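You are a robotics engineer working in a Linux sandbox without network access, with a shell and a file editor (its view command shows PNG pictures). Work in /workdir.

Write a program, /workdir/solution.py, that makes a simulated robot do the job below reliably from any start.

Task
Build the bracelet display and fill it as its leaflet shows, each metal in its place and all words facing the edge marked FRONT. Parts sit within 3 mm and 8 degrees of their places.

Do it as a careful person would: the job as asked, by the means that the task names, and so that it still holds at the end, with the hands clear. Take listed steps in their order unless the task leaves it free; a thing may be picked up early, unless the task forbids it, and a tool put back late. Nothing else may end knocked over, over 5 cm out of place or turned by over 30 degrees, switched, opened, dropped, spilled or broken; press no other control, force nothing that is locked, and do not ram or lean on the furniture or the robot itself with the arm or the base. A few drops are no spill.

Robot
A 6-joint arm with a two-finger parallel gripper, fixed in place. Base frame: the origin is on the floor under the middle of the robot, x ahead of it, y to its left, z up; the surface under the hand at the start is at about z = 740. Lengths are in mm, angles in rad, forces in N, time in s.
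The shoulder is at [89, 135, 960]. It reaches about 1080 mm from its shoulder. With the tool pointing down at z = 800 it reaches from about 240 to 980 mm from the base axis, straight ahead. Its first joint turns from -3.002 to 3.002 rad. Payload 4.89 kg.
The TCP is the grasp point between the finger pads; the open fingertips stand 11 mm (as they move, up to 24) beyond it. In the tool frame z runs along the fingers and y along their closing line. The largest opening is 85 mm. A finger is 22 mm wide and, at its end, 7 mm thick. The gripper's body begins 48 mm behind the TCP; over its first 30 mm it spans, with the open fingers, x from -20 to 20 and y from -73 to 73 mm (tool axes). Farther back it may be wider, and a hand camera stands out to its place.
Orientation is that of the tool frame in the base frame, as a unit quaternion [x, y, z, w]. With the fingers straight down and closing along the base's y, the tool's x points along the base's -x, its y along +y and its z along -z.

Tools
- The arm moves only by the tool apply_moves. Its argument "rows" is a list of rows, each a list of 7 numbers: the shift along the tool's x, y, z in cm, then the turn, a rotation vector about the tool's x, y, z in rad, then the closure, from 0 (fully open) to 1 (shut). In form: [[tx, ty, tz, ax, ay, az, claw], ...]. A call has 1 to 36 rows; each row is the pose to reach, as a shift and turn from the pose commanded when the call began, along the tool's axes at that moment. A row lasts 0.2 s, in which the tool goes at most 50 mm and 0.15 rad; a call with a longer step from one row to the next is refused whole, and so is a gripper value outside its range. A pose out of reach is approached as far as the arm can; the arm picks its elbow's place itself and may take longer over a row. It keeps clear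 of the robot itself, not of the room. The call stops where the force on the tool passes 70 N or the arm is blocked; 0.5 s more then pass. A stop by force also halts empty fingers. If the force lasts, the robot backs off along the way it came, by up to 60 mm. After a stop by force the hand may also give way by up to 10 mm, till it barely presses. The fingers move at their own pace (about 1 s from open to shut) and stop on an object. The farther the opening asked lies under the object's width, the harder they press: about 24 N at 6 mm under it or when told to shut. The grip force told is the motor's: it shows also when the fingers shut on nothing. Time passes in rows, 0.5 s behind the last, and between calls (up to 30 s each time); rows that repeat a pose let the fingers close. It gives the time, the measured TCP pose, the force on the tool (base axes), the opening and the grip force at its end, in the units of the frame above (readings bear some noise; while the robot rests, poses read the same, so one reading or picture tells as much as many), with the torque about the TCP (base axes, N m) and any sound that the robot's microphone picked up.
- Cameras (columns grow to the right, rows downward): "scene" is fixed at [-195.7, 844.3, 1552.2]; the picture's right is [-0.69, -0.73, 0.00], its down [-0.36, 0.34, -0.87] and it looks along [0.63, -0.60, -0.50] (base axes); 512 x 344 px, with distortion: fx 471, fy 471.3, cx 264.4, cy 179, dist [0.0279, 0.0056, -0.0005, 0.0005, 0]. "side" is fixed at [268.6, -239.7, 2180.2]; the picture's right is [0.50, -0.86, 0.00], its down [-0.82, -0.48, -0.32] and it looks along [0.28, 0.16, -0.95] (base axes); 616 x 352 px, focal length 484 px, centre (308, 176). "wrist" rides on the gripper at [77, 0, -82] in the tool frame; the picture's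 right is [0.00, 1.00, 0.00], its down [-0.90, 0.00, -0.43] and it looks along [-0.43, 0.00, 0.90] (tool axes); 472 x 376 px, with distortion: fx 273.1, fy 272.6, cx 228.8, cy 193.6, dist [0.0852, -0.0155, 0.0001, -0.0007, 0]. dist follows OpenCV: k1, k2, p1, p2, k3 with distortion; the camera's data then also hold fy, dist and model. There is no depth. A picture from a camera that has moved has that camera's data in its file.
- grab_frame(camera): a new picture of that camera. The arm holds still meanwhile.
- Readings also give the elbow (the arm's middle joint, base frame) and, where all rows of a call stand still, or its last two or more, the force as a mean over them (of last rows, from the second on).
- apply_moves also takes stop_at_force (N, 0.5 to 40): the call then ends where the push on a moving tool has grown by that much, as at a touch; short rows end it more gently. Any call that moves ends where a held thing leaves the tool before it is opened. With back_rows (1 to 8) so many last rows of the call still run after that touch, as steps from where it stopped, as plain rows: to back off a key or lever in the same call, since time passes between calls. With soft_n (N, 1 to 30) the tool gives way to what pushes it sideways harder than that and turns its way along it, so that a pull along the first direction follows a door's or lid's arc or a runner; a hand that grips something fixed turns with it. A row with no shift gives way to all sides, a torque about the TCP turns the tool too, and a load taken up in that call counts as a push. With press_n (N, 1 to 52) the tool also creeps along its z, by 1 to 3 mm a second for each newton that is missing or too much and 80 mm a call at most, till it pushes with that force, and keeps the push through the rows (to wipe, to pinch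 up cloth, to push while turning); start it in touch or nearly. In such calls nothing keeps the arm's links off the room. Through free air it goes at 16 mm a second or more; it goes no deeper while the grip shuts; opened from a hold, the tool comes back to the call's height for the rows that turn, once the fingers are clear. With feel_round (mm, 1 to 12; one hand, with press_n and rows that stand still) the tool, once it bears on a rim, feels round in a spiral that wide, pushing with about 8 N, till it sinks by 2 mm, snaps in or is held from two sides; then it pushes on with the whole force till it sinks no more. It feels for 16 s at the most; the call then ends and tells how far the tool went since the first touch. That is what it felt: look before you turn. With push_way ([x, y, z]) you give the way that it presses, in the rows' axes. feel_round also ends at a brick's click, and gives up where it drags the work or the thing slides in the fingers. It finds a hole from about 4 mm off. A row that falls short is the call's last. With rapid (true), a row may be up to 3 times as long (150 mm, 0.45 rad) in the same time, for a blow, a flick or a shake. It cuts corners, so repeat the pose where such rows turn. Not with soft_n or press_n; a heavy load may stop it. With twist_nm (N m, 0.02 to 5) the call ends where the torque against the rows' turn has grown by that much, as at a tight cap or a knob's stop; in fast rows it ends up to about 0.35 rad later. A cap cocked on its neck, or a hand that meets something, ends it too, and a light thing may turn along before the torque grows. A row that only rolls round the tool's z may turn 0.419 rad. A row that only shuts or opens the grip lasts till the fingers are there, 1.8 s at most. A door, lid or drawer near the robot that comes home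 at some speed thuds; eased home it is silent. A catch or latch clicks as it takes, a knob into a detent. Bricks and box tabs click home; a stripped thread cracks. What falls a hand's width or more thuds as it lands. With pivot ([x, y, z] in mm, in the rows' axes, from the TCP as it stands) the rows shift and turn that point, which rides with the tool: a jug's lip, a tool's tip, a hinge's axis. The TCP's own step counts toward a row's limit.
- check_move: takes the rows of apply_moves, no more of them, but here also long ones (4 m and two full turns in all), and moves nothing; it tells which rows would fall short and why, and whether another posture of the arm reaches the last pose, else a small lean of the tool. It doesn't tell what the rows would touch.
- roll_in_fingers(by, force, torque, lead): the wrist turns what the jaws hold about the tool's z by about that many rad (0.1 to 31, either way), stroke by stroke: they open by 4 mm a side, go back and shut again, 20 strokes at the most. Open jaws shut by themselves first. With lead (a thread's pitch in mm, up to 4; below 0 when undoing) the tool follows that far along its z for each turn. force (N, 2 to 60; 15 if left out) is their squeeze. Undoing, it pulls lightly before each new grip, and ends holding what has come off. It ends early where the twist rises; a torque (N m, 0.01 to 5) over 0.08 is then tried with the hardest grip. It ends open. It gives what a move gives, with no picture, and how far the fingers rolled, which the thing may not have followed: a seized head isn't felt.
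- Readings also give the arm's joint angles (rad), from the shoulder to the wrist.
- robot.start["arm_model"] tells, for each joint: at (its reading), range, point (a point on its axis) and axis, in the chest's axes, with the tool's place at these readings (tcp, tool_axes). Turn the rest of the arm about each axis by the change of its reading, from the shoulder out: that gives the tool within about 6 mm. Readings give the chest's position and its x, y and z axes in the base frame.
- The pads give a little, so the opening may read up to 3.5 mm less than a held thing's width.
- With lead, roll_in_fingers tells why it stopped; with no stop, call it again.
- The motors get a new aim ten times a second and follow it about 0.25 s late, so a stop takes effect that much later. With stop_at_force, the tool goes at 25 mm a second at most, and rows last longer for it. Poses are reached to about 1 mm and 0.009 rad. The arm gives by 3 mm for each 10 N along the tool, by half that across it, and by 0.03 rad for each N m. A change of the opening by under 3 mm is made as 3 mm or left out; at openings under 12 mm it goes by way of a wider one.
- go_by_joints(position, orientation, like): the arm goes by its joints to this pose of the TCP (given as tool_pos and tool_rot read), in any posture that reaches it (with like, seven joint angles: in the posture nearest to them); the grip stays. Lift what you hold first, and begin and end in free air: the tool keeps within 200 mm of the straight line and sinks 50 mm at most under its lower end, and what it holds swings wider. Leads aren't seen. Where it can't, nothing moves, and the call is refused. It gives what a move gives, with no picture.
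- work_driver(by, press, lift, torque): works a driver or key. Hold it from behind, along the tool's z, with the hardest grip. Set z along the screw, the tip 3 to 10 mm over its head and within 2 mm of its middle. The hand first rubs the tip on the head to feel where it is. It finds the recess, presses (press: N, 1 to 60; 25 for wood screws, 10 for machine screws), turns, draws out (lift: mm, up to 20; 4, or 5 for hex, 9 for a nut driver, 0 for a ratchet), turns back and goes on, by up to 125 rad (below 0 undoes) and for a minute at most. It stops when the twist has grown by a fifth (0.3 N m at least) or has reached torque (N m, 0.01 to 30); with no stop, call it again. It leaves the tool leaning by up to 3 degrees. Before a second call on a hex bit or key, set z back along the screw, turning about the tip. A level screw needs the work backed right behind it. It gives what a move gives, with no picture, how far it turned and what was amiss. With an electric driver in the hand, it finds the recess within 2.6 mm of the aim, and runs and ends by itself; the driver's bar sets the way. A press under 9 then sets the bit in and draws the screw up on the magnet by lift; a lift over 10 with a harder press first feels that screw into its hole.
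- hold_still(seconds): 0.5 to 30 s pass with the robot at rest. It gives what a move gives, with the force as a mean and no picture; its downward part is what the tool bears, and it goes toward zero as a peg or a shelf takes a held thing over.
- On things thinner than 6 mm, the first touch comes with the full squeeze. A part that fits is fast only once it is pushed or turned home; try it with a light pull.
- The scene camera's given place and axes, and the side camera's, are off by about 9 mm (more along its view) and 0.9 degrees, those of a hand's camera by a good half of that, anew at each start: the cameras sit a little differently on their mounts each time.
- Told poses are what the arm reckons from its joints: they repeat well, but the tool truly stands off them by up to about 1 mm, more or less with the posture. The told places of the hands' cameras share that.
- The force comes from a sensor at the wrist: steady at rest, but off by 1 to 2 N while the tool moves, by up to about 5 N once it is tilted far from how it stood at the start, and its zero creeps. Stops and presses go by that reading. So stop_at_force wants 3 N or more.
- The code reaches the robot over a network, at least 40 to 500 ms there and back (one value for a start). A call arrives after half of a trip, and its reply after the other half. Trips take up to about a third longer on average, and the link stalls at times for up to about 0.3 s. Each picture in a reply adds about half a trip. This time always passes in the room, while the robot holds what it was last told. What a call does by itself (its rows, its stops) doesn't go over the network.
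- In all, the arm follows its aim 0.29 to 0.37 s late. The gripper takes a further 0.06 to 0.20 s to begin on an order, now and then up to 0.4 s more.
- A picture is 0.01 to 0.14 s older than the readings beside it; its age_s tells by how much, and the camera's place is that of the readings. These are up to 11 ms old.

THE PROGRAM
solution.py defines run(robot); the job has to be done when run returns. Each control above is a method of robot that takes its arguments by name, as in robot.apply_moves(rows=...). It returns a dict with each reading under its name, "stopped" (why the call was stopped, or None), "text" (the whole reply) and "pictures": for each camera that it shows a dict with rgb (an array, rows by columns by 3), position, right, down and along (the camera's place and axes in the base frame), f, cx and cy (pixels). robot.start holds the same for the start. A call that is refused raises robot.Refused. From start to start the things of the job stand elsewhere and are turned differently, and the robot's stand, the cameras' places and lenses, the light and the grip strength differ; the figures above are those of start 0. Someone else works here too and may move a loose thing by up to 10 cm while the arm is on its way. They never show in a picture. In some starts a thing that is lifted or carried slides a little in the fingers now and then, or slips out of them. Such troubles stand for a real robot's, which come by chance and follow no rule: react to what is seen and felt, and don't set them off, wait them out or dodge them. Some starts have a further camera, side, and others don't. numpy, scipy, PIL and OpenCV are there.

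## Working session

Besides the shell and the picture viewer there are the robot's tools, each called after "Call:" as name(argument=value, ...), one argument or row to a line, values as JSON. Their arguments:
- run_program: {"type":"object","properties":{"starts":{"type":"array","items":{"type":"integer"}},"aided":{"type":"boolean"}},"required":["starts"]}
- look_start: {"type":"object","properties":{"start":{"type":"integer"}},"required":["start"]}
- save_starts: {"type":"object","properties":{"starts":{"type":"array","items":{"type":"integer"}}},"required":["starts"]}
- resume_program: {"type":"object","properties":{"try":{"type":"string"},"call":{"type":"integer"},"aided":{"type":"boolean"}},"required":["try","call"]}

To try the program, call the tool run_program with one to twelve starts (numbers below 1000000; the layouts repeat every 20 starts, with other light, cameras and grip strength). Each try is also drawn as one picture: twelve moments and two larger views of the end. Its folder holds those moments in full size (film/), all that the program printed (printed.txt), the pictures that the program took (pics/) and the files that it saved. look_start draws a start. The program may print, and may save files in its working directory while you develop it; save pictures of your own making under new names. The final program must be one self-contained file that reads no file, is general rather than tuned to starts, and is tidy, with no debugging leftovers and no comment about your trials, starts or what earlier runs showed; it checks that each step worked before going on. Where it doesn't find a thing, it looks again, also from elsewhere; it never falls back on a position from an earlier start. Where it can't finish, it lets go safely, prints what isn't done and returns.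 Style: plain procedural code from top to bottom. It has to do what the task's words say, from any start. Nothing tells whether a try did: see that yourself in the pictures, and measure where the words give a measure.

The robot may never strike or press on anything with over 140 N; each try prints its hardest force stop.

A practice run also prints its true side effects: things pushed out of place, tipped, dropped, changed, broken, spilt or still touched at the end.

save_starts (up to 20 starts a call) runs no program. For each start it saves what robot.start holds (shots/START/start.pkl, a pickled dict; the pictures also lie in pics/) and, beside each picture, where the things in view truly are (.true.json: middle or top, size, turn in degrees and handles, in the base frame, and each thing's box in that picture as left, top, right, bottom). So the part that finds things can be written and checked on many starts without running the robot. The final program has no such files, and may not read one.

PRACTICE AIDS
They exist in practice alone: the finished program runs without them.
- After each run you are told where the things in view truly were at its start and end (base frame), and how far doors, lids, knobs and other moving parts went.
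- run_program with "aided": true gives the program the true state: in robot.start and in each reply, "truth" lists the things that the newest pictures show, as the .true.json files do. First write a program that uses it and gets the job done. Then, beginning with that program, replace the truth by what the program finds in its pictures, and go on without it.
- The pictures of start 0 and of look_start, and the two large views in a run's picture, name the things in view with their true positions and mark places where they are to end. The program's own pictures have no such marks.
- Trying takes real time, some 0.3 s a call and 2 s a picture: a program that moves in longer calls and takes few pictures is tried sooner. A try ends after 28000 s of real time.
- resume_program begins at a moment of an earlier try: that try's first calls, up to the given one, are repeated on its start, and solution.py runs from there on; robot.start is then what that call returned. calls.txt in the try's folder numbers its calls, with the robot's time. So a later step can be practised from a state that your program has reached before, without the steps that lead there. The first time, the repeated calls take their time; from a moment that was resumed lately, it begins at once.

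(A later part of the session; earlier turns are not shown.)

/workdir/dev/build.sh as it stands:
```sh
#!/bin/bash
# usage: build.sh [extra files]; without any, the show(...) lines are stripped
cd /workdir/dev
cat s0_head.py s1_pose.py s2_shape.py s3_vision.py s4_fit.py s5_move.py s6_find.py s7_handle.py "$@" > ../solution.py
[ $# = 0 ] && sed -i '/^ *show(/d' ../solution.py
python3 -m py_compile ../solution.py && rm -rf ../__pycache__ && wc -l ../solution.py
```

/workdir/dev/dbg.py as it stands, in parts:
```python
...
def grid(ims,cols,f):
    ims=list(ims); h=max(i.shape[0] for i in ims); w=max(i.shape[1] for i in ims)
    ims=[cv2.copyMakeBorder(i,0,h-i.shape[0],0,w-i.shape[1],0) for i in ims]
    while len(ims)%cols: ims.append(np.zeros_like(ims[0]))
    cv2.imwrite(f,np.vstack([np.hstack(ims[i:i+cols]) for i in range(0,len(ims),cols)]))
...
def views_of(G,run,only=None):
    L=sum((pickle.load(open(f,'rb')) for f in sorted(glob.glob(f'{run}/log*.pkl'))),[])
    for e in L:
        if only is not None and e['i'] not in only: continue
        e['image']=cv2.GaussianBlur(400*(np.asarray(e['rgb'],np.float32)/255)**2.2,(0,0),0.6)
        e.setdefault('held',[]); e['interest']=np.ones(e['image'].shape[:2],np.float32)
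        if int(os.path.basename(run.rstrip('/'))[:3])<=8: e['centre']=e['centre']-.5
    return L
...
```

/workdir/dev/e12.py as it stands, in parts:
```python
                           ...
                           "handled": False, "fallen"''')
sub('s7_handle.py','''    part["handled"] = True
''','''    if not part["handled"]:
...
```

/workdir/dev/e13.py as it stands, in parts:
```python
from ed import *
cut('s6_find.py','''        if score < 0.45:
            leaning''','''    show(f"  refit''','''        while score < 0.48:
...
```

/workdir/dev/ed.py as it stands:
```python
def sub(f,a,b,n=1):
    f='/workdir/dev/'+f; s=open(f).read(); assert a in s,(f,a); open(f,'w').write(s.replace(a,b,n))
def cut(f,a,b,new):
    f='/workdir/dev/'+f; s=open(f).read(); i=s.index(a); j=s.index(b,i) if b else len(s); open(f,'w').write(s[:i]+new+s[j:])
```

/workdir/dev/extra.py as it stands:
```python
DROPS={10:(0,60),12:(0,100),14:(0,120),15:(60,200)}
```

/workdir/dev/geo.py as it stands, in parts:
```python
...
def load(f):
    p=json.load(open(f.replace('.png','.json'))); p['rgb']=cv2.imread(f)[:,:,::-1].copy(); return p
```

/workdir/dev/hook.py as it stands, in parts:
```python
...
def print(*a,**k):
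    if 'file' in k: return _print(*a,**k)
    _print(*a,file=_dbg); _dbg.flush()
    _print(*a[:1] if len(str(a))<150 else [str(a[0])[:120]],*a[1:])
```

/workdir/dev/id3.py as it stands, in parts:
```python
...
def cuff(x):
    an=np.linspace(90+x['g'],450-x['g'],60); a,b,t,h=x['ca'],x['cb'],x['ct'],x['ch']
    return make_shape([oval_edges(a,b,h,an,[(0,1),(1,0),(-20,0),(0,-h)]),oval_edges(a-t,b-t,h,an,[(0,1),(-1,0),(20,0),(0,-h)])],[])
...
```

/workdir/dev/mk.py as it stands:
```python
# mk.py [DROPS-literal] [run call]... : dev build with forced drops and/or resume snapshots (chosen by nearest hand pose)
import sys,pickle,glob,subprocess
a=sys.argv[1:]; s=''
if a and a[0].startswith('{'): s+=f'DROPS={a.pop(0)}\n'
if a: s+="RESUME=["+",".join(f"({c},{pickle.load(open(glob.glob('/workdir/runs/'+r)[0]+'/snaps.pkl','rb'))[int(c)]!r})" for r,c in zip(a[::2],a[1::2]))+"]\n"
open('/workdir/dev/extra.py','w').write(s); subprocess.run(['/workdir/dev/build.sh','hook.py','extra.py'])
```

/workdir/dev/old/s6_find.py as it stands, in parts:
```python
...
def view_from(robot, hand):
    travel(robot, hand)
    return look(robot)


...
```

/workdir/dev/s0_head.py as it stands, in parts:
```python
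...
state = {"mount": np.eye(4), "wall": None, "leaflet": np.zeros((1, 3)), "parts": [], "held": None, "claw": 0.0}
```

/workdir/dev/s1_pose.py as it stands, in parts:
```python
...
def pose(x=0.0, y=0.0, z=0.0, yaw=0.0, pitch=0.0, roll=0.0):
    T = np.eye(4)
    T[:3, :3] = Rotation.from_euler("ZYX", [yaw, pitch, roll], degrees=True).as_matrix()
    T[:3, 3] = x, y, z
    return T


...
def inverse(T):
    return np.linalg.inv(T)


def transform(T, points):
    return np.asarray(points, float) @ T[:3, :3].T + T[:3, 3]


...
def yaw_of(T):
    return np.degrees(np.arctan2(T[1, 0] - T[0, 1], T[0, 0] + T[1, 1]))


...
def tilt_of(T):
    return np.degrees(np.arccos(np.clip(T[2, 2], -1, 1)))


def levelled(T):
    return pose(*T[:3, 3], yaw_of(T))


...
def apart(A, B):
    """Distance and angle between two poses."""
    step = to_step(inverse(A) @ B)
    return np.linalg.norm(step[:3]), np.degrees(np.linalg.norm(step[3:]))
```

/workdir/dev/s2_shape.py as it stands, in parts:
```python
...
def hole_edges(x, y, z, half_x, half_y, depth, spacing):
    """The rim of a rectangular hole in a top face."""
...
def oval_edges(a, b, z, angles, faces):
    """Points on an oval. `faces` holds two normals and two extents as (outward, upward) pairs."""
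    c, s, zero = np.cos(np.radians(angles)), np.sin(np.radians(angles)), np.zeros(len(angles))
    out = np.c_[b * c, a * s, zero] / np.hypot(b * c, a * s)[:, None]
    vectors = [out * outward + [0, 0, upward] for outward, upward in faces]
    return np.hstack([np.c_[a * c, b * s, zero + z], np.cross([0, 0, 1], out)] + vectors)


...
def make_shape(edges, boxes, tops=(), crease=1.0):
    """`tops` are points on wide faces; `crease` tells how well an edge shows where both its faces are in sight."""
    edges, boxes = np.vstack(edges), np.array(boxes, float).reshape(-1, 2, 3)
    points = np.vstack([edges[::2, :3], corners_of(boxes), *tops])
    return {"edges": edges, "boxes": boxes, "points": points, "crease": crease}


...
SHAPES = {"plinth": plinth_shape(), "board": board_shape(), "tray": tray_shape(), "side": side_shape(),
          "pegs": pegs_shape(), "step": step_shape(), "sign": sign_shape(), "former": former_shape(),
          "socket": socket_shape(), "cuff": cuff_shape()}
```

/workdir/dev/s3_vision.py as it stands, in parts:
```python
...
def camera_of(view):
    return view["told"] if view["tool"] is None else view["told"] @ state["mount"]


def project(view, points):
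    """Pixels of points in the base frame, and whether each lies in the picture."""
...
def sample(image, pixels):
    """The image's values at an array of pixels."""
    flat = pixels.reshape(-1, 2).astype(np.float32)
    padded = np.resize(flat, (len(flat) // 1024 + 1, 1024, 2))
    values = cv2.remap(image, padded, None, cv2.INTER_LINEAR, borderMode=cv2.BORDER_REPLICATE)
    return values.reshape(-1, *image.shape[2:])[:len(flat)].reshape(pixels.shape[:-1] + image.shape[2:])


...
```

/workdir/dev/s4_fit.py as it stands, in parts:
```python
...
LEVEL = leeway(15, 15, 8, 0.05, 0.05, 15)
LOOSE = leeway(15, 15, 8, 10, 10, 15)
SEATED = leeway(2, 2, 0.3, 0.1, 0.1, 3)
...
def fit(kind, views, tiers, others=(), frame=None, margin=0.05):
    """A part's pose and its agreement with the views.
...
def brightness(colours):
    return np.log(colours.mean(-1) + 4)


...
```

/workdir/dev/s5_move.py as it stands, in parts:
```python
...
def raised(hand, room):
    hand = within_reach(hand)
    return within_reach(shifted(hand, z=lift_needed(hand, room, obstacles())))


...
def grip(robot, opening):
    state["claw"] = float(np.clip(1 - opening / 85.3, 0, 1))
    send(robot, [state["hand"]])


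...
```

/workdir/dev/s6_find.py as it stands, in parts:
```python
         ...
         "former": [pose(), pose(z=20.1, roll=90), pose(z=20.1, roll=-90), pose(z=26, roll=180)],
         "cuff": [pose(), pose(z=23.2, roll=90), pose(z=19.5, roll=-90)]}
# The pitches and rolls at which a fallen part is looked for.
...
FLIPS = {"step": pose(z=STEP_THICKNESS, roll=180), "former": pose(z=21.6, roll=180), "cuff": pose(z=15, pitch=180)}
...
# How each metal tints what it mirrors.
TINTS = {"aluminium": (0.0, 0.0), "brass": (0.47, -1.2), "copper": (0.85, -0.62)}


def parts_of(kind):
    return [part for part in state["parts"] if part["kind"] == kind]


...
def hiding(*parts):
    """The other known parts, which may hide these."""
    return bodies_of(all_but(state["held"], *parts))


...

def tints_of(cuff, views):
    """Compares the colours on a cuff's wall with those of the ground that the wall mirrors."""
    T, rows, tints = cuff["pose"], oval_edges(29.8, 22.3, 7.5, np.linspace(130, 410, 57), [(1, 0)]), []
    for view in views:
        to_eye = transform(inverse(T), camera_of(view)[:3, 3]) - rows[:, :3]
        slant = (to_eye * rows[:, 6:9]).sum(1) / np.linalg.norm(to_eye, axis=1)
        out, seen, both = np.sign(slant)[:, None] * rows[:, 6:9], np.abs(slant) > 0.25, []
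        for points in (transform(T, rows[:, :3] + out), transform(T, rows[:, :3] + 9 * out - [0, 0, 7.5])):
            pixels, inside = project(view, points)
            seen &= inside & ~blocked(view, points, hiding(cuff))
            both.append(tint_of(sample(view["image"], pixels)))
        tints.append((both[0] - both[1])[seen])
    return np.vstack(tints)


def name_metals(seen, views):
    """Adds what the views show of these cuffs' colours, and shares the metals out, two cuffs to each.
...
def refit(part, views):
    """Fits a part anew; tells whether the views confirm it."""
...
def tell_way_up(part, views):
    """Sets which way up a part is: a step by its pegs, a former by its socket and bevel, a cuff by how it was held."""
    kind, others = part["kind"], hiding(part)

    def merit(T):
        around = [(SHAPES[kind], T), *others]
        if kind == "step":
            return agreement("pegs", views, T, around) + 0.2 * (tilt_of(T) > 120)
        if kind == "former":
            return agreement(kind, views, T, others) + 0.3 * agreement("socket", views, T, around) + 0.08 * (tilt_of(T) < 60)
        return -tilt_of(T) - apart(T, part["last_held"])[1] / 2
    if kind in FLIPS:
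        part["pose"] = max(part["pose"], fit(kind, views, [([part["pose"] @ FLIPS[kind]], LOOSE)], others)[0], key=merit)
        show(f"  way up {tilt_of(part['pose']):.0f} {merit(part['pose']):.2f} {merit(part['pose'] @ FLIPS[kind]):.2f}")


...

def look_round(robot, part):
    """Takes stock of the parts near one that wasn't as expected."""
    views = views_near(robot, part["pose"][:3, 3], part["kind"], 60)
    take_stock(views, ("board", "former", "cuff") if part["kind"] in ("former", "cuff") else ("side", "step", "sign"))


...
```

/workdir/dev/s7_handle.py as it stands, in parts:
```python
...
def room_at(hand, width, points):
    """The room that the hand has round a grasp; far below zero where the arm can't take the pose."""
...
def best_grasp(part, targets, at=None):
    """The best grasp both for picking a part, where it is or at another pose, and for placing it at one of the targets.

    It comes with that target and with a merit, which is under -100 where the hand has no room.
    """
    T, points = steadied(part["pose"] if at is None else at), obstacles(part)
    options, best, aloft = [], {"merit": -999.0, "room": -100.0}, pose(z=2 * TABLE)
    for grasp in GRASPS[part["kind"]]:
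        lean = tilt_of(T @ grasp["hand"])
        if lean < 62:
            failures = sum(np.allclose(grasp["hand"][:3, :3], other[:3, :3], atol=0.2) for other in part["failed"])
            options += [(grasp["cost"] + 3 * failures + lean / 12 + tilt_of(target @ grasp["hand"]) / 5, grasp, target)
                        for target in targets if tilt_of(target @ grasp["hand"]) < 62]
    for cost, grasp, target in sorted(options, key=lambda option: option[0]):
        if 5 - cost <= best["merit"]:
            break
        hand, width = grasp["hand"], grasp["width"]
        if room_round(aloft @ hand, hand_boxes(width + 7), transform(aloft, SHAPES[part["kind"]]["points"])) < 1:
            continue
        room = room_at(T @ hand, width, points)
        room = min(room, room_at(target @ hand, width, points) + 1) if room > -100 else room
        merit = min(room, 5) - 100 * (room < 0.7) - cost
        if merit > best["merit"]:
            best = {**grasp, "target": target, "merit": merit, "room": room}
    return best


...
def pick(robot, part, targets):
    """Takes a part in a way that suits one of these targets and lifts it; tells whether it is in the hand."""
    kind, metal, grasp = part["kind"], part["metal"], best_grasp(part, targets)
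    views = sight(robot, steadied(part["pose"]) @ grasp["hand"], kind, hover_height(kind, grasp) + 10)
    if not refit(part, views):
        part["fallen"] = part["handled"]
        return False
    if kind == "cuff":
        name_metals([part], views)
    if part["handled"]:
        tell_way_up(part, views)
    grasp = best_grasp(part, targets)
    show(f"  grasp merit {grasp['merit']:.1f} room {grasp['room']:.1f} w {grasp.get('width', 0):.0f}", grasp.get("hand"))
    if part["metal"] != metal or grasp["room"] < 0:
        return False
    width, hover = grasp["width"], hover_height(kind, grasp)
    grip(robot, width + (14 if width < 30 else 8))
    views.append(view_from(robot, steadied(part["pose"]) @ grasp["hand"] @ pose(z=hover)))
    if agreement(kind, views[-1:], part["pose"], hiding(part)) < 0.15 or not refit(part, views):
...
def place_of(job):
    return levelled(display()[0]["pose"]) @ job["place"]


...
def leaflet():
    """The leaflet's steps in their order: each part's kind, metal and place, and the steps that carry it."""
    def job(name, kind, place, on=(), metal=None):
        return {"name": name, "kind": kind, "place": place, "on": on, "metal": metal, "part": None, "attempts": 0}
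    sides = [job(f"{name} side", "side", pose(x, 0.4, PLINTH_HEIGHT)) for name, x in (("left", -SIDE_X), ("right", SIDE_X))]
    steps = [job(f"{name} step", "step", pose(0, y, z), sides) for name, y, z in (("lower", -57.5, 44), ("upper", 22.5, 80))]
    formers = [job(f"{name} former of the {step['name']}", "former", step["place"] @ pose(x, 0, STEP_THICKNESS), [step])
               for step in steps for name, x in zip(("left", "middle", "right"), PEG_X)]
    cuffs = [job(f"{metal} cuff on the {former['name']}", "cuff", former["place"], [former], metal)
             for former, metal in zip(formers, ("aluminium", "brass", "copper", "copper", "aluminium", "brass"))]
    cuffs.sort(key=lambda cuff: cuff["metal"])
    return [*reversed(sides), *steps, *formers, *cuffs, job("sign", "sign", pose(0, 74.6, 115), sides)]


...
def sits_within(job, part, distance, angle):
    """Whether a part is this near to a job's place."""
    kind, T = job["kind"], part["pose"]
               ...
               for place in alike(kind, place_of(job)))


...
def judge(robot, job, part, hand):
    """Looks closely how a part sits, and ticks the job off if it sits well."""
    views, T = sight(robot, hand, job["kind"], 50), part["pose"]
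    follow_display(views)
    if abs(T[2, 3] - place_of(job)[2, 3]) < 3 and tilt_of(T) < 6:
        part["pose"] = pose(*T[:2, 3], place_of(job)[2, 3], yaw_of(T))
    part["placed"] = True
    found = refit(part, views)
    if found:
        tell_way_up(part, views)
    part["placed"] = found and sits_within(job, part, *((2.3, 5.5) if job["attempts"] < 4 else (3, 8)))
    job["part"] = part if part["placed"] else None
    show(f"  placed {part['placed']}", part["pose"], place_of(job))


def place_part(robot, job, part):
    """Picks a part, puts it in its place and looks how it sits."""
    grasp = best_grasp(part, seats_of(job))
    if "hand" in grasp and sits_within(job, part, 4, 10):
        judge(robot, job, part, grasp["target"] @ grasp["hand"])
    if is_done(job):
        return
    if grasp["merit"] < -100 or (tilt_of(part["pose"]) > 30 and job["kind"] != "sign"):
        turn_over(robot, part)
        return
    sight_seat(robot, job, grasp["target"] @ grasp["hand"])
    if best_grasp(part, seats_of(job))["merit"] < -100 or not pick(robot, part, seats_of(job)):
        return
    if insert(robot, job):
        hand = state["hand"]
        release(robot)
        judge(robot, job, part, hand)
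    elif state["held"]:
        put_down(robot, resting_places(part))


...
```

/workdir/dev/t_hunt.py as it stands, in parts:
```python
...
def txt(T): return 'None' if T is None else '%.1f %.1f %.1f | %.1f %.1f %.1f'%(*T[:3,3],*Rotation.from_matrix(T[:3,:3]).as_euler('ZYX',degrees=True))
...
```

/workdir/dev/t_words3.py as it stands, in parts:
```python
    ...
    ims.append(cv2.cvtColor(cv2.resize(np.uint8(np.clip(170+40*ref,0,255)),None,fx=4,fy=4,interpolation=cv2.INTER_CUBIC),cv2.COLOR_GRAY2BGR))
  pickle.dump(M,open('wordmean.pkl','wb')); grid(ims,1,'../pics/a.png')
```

```bash
cd /workdir/dev; cat > e14.py <<'E'
from ed import *
sub('s6_find.py','''"copper": (0.85, -0.62)}
''','''"copper": (0.85, -0.62)}
# What is stamped on the cuffs of each metal.
WORDS = {"aluminium": "be kind", "brass": "courage", "copper": "blessed"}
''')
sub('s6_find.py','''pose(z=19.5, roll=-90)]}''','''pose(z=19.5, roll=-90), pose(z=15, roll=180)]}''')
sub('s6_find.py','''def tints_of(cuff, views):''','''def strokes_of(image):
    return cv2.GaussianBlur(image, (0, 0), 0.7) - cv2.GaussianBlur(image, (0, 0), 3, sigmaY=0.5)


def word_match(word, view, T):
    """How well the wall of a cuff at pose T, unrolled, matches this word written the right way up."""
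    canvas = np.zeros((108, 600), np.uint8)
    for place, letter in zip(300 + 58 * (np.arange(len(word)) - len(word) // 2), word):
        width = cv2.getTextSize(letter, cv2.FONT_HERSHEY_SIMPLEX, 2, 1)[0][0]
        cv2.putText(canvas, letter, (int(place + 1 - width / 2), 76), cv2.FONT_HERSHEY_SIMPLEX, 2, 255, 6)
    written = cv2.GaussianBlur(cv2.resize(np.float32(canvas), (161, 41), interpolation=cv2.INTER_AREA), (0, 0), 1.4)
    wall = [oval_edges(30.7, 23.2, z, np.linspace(210, 330, 161), [])[:, :3] for z in np.linspace(14, 1, 41)]
    seen = brightness(sample(view["image"], project(view, transform(T, wall))[0]))
    return np.abs(cv2.matchTemplate(strokes_of(seen)[2:-2, 17:-17], strokes_of(written)[7:-7, 22:-22],
                                    cv2.TM_CCOEFF_NORMED)).max()


def tints_of(cuff, views):''')
sub('s6_find.py','''a former by its socket and bevel, a cuff by how it was held."""''','''a former by its socket and bevel, a cuff by its word."""''')
sub('s6_find.py','''        return -tilt_of(T) - apart(T, part["last_held"])[1] / 2
''','''        return sum(max(word_match(WORDS[part["metal"]], view, T), 0.45) for view in views) + 0.04 * (tilt_of(T) < 60)
''')
sub('s6_find.py','''        part["pose"] = max(part["pose"], fit(kind, views, [([part["pose"] @ FLIPS[kind]], LOOSE)], others)[0], key=merit)
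''','''        flipped = part["pose"] @ FLIPS[kind]
        if kind == "former":
            flipped, _ = fit(kind, views, [([flipped], LOOSE)], others)
        part["pose"] = max(part["pose"], flipped, key=merit)
''')
sub('s6_find.py','''def look_round(robot, part):''','''def read_cuff(robot, cuff):
    """Looks at the word on a cuff that lies about level, to tell which way up it is."""
    upright = min(cuff["pose"], cuff["pose"] @ FLIPS["cuff"], key=tilt_of)
    if tilt_of(upright) < 35:
        grip(robot, 85)
        views = [view_from(robot, raised(levelled(upright) @ pose(yaw=turn) @ pose(0, -away, 32, 90), 12))
                 for turn, away in ((-14, 50), (0, 62), (14, 50))]
        refit(cuff, views)
        tell_way_up(cuff, views)


def look_round(robot, part):''')
sub('s7_handle.py','''    if kind == "cuff":
        name_metals([part], views)
    if part["handled"]:
        tell''','''    if kind == "cuff":
        name_metals([part], views)
    elif part["handled"]:
        tell''')
sub('s7_handle.py','''room_at(target @ hand, width, points) + 1)''','''room_at(target @ hand, width, points) + 0.5)''')
cut('s7_handle.py','''    if abs(T[2, 3] - place_of(job)[2, 3]) < 3''','''    part["placed"] = found and''','''    if tilt_of(T) < 12:
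        seated = pose(*T[:2, 3], place_of(job)[2, 3], yaw_of(T))
        part["pose"], _ = fit(job["kind"], views, [([seated], SEATED), ([T], LOOSE)], hiding(part))
    part["placed"] = True
    found = refit(part, views)
    if found and job["kind"] != "cuff":
        tell_way_up(part, views)
    elif found and job["attempts"] > 1:
        read_cuff(robot, part)
''')
sub('s7_handle.py','''    """Picks a part, puts it in its place and looks how it sits."""
''','''    """Picks a part, puts it in its place and looks how it sits."""
    if job["kind"] == "cuff" and part["handled"] and not sits_within(job, part, 4, 10):
        read_cuff(robot, part)
''')
E
python3 e14.py; for x in 33:183 34:189 35:142 36:142 35:224 36:303; do IFS=: read s a <<< $x; echo $s $(awk -v a=$a '/snap/{i=substr($1,2)+0; if(i>=a-10 && i<a+10) printf "%s ",$0}' ../runs/026_start$s/dbg.txt); done
```

```text
33 [175] snap 827 [187] snap 866
34 [181] snap 848 [193] snap 888
35 [134] snap 625 [146] snap 664
36 [134] snap 641 [146] snap 680
35 [216] snap 973 [228] snap 1013
36 [295] snap 1292 [307] snap 1331
```

```bash
cd /workdir/dev; python3 mk.py 026_start33 866 026_start35 1013 026_start36 680
```

```text
1963 ../solution.py
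```

Call:
resume_program(
  try="026_start35",
  call=1013,
  aided=true,
)

```text
start 35: the program ran to its end; ended at 4702 s after 949 calls; force stops 0; side effects: none; picture: runs/027_start35/film.png
truly, at the start (base frame, mm): display plinth middle [661.0, -20.0, 749.0], turned -94.0 degrees; stepped side middle [765.0, 289.0, 815.0], turned 3.0 degrees; cuff former middle [721.0, -211.0, 761.0], turned -27.0 degrees; aluminium wide cuff middle [460.0, -399.0, 747.0], turned 149.0 degrees; stepped side middle [807.0, 291.0, 815.0], turned 3.0 degrees; cuff former middle [707.0, -291.0, 761.0], turned -81.0 degrees; brass wide cuff middle [573.0, -325.0, 755.0], turned -90.0 degrees; cuff former middle [715.0, -415.0, 761.0], turned -90.0 degrees; cuff former middle [804.0, -407.0, 761.0], turned 147.0 degrees; display step middle [653.0, 282.0, 766.0], turned -87.0 degrees; cuff former middle [809.0, -199.0, 761.0], turned -75.0 degrees; copper wide cuff middle [623.0, -432.0, 755.0], turned -170.0 degrees; display step middle [573.0, 278.0, 766.0], turned -87.0 degrees; cuff former middle [778.0, -302.0, 761.0], turned -171.0 degrees; aluminium wide cuff middle [582.0, -212.0, 755.0], turned 144.0 degrees; brass wide cuff middle [643.0, -325.0, 755.0], turned -90.0 degrees
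truly, at the end (base frame, mm): display plinth middle [661.0, -20.0, 749.0], turned -94.0 degrees; stepped side middle [654.0, -133.0, 809.0], turned -94.0 degrees; cuff former middle [679.0, -91.0, 842.0], turned -93.0 degrees; aluminium wide cuff middle [683.0, -22.0, 836.0], turned -93.0 degrees; stepped side middle [670.0, 92.0, 809.0], turned -94.0 degrees; cuff former middle [604.0, -17.0, 806.0], turned 86.0 degrees; brass wide cuff middle [602.0, -18.0, 800.0], turned -92.0 degrees; cuff former middle [684.0, -22.0, 842.0], turned 87.0 degrees; cuff former middle [609.0, 51.0, 806.0], turned 87.0 degrees; display step middle [684.0, -23.0, 828.0], turned 86.0 degrees; cuff former middle [690.0, 45.0, 842.0], turned 86.0 degrees; copper wide cuff middle [598.0, -85.0, 800.0], turned -93.0 degrees; display step middle [604.0, -17.0, 792.0], turned 86.0 degrees; cuff former middle [600.0, -85.0, 806.0], turned 87.0 degrees; aluminium wide cuff middle [607.0, 50.0, 800.0], turned 88.0 degrees; brass wide cuff middle [678.0, -91.0, 836.0], turned -92.0 degrees
The cuff slipped out of the fingers.
The sign slipped out of the fingers.
left ['sign']
cpu 1584
```

```bash
cd /workdir/dev; grep -E '==|slipped|way up|truth near|missed|placed|hunt|down|grasp|STOP' ../runs/027_start35/dbg.txt | sed -e "s/'centre': //; s/truth near \[[^]]*\]//; s/ on the//; s/ former of the//" | cut -c1-100 | head -60; grep -n 'left the tool\|thud' ../runs/027_start35/trace.txt | cut -c1-170
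```

```text
[-1] == copper cuff right lower step 445.1 -12.9 740.1 | 22.8 0.7 0.0
[2]   way up 180 2.50 2.26
[5]   grasp merit -10.8 room 7.3 w 61 0.0 14.3 -6.8 | 90.0 -45.0 180.0
[9]   down 0 0 True slide 0.0 d -0.1 -0.3 0.8 | 0.1 -0.3 0.1
[13] == copper cuff right lower step 453.1 -99.3 762.8 | 0.2 1.1 90.2
[16]   grasp merit -7.5 room 5.4 w 61 0.0 8.3 22.0 | -90.0 -30.0 0.0
[19] STOP travel<carry<carry<lower stopped in row 6: the held thing left the tool; the commanded pos
The cuff slipped out of the fingers.
[23] hunt wide 0.54 462.3 -157.9 740.1 | -163.6 0.2 0.6
[27] hunt 0.60 462.4 -157.7 739.9 | -164.1 -0.5 -0.0
[27]   way up 0 1.85 1.84
[31] == copper cuff right lower step 462.4 -157.7 739.9 | -164.1 -0.5 -0.0
[34]   way up 180 2.22 2.08
[37]   grasp merit -10.8 room 5.3 w 61 -0.0 -14.3 -6.8 | -90.0 -45.0 -180.0
[42]   down 0 0 True slide 1.9 d 0.8 -0.1 0.0 | -0.2 -0.1 0.1
[46] == copper cuff right lower step 449.9 -24.2 759.5 | 179.7 0.7 -89.8
[49]   grasp merit -7.5 room 5.4 w 61 -0.0 -8.3 22.0 | 90.0 -30.0 0.0
[53]   down 0 0 True slide 0.0 d 0.2 0.0 0.9 | -0.1 0.1 -0.2
[57] == copper cuff right lower step 449.9 46.0 740.1 | -138.1 -0.0 0.0
[60]   way up 1 2.16 1.85
[64]   grasp merit 3.5 room 6.5 w 55 0.0 0.0 22.6 | -132.0 0.0 0.0
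[69]   down 0 0 True slide 0.0 d -0.1 0.4 0.1 | -0.2 0.2 0.2
[74]   way up 0 2.45 2.21
[74]   placed True d 1.1 1.3 0.4 | 1.0 0.0 -0.0
[74] == copper cuff left upper step 451.5 -218.0 741.3 | -114.2 -0.6 -3.4
[78]   grasp merit 1.2 room 4.9 w 57 0.0 0.0 28.8 | -54.0 0.0 0.0
[83]   down 0 0 True slide 0.0 d -0.6 -0.1 0.1 | -0.2 -0.1 0.0
[85]   placed True d 0.1 -0.2 -0.9 | 1.2 -0.3 -2.8
[85] == sign 719.3 285.3 749.6 | -87.0 0.3 -0.8
[89]   grasp merit 5.0 room 21.5 w 4 0.0 0.0 38.4 | 0.0 0.0 0.0
[92] STOP move<travel<carry<carry stopped in row 3: the held thing left the tool; the commanded pose
The sign slipped out of the fingers.
[96] hunt wide 0.76 731.0 272.3 766.3 | -109.5 0.6 92.8
[100] hunt 0.75 730.9 272.4 765.8 | 70.6 -1.1 -93.7
[104] == sign 730.9 272.4 765.8 | 70.6 -1.1 -93.7
[109] hunt wide 0.68 731.0 272.3 766.5 | -109.4 0.7 93.3
[113] hunt 0.64 730.8 272.5 767.6 | -109.5 0.4 94.7
[117] == sign 730.8 272.5 767.6 | -109.5 0.4 94.7
[122] hunt wide 0.68 730.9 272.2 766.0 | -109.6 1.0 93.2
[126] hunt 0.67 730.9 272.6 767.2 | 70.5 -0.4 -94.5
[130] == sign 730.9 272.6 767.2 | 70.5 -0.4 -94.5
[135] hunt wide 0.72 731.0 272.4 766.4 | -109.4 0.8 94.2
[139] hunt 0.66 731.0 272.5 767.6 | -109.5 0.2 94.1
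[143] == sign 731.0 272.5 767.6 | -109.5 0.2 94.1
[148] hunt wide 0.75 731.0 272.4 765.4 | 70.5 -1.1 -93.4
[152] hunt 0.66 730.9 272.5 766.5 | 70.6 -0.7 -93.8
[156] == sign 730.9 272.5 766.5 | 70.6 -0.7 -93.8
[161] hunt wide 0.67 731.2 273.2 766.3 | -109.4 -0.2 92.8
[165] hunt 0.65 731.0 272.6 766.7 | 70.6 -0.5 -94.2
[169] == sign 731.0 272.6 766.7 | 70.6 -0.5 -94.2
[174] hunt wide 0.70 730.8 272.2 765.9 | 70.5 -1.1 -94.3
[178] hunt 0.64 727.4 273.3 770.7 | 68.7 1.1 -96.4
[182] == sign 727.4 273.3 770.7 | 68.7 1.1 -96.4
[187] hunt wide 0.68 731.1 272.4 766.6 | -109.4 0.7 93.8
[191] hunt 0.68 730.9 272.6 767.5 | -109.5 0.1 93.9
[195] == sign 730.9 272.6 767.5 | -109.5 0.1 93.9
[200] hunt wide 0.76 730.8 272.3 765.7 | 70.5 -1.1 -93.6
[204] hunt 0.67 731.2 272.5 766.4 | -109.5 0.6 94.0
[208] == sign 731.2 272.5 766.4 | -109.5 0.6 94.0
[213] hunt wide 0.65 731.1 272.5 766.8 | -109.4 0.4 92.8
87:1100 travel<carry<carry<lower 28  2437.3 [454.9, -112.5, 799.3] [-0.9, 3.9, 0.2] 10.8 0.9 stopped in row 6: the held thing left the tool; th 
387:1400 move<travel<carry<carry 3  3112.1 [718.3, 285.0, 888.9] [1.4, 0.4, -0.5] 0.0 17.3 stopped in row 3: the held thing left the tool; th 
```

View /workdir/runs/027_start35/film.png

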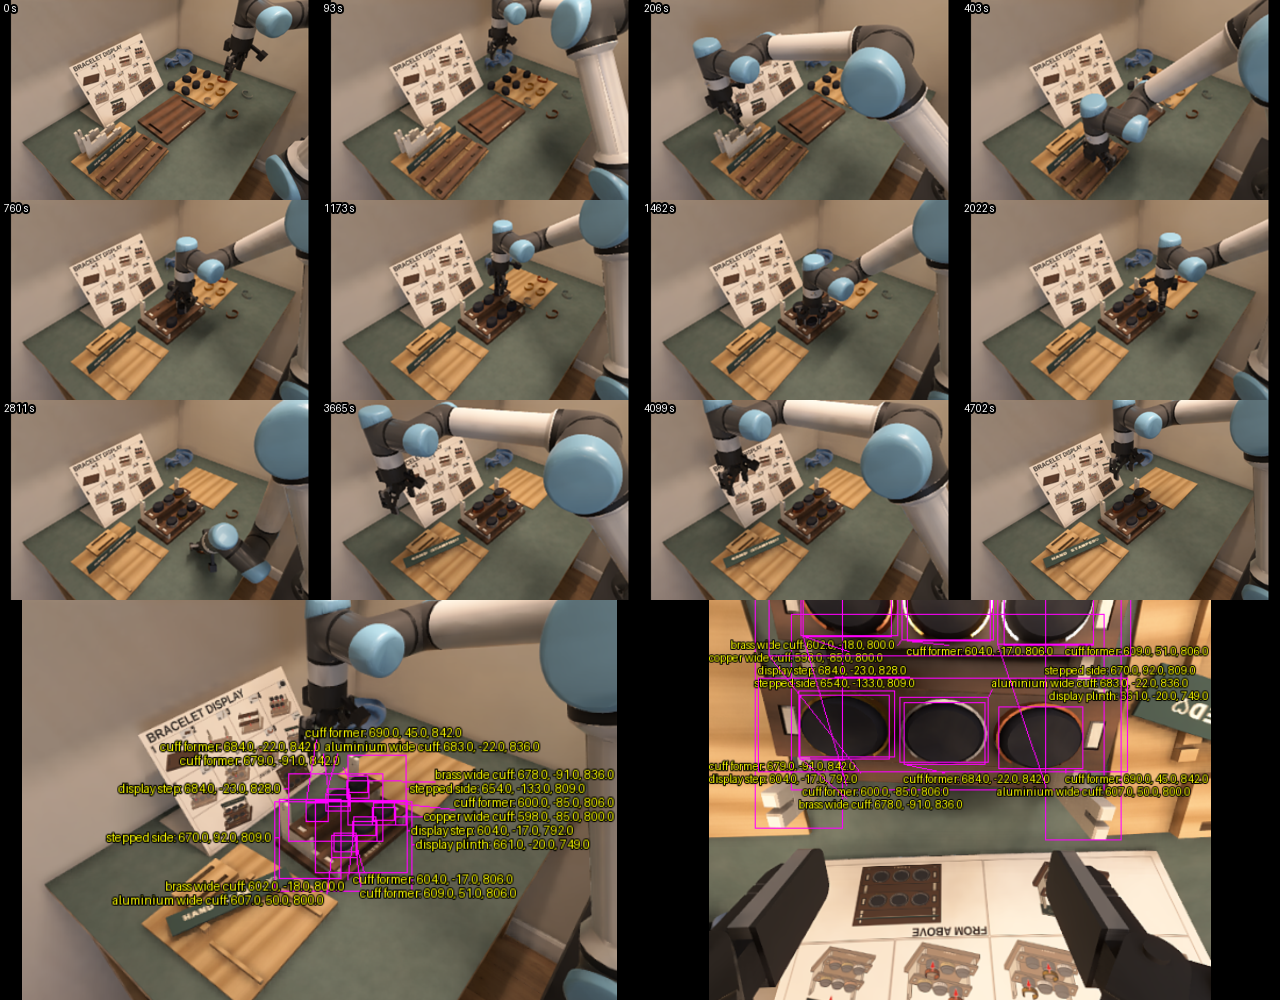

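```bash
cd /workdir/dev; export OMP_NUM_THREADS=1 OPENBLAS_NUM_THREADS=1; cat > t_face.py <<'E'
from t_hunt import *
import warnings; warnings.simplefilter('ignore')
x,z=np.meshgrid(np.arange(-110,110.1,1.),np.arange(40,3.9,-1.)+.1); W=np.stack([x,0*x-1.92,z],-1)
ims=[]
def un(v,T):
    e=transform(inverse(T),camera_of(v)[:3,3])-[0,0,22]
    im=cv2.remap(v['rgb'][:,:,::-1].copy(),np.float32(project(v,transform(T,W))[0]),None,cv2.INTER_LINEAR); im=cv2.copyMakeBorder(im,0,12,0,3,0); cv2.putText(im,'%d %s'%(v['i'],e.round()),(2,47),0,.35,(255,255,255)); ims.append(im)
for run in ('026_start33','026_start34','026_start35','026_start36','025_start26','020_start22'):
    L=pickle.load(open(f'/workdir/runs/{run}/log00.pkl','rb')); k=next(i for i,e in enumerate(L) if any(p['kind']=='sign' for p in e['state']['parts'])); state.update(L[k]['state'])
    for v in L[k-3:k]+[L[k-10]]: v['image']=v['rgb']; un(v,parts_of('sign')[0]['pose'])
L=views_of(G,'/workdir/runs/027_start35',range(93,101)); state.update(L[102]['state'])
for v in L[93:101]: un(v,parts_of('sign')[0]['pose'])
grid(ims,4,'../pics/a.png')
T=parts_of('tray')[0]['pose']; V=views_of(G,'/workdir/runs/026_start35',[41,42,43,44,51,52,53])
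L=views_of(G,'/workdir/runs/027_start35',range(88,101)); state.update(L[89]['state']); V=L[88:91]+L[93:101]
for y in (82,124):
  for hy in (5.4,5.8,6.3):
    SHAPES['slot']=make_shape([hole_edges(0,0,0,40.9,hy,13,2.)],[]); X,s=fit('slot',V,[([T@pose(0,y,24)],LEVEL)],hiding()); print(y,hy,'%.2f'%s,txt(inverse(T)@X))
E
python3 t_face.py
```

```text
82 5.4 0.90 0.1 82.2 24.4 | 0.1 0.0 0.0
82 5.8 0.84 0.1 82.5 23.7 | 0.0 0.0 -0.0
82 6.3 0.62 0.1 83.2 22.5 | -0.0 0.0 -0.0
124 5.4 0.85 0.1 124.3 24.0 | 0.1 0.0 0.0
124 5.8 0.87 0.2 124.5 23.5 | 0.1 0.0 -0.0
124 6.3 0.60 0.1 125.1 22.4 | 0.2 0.0 -0.0
```

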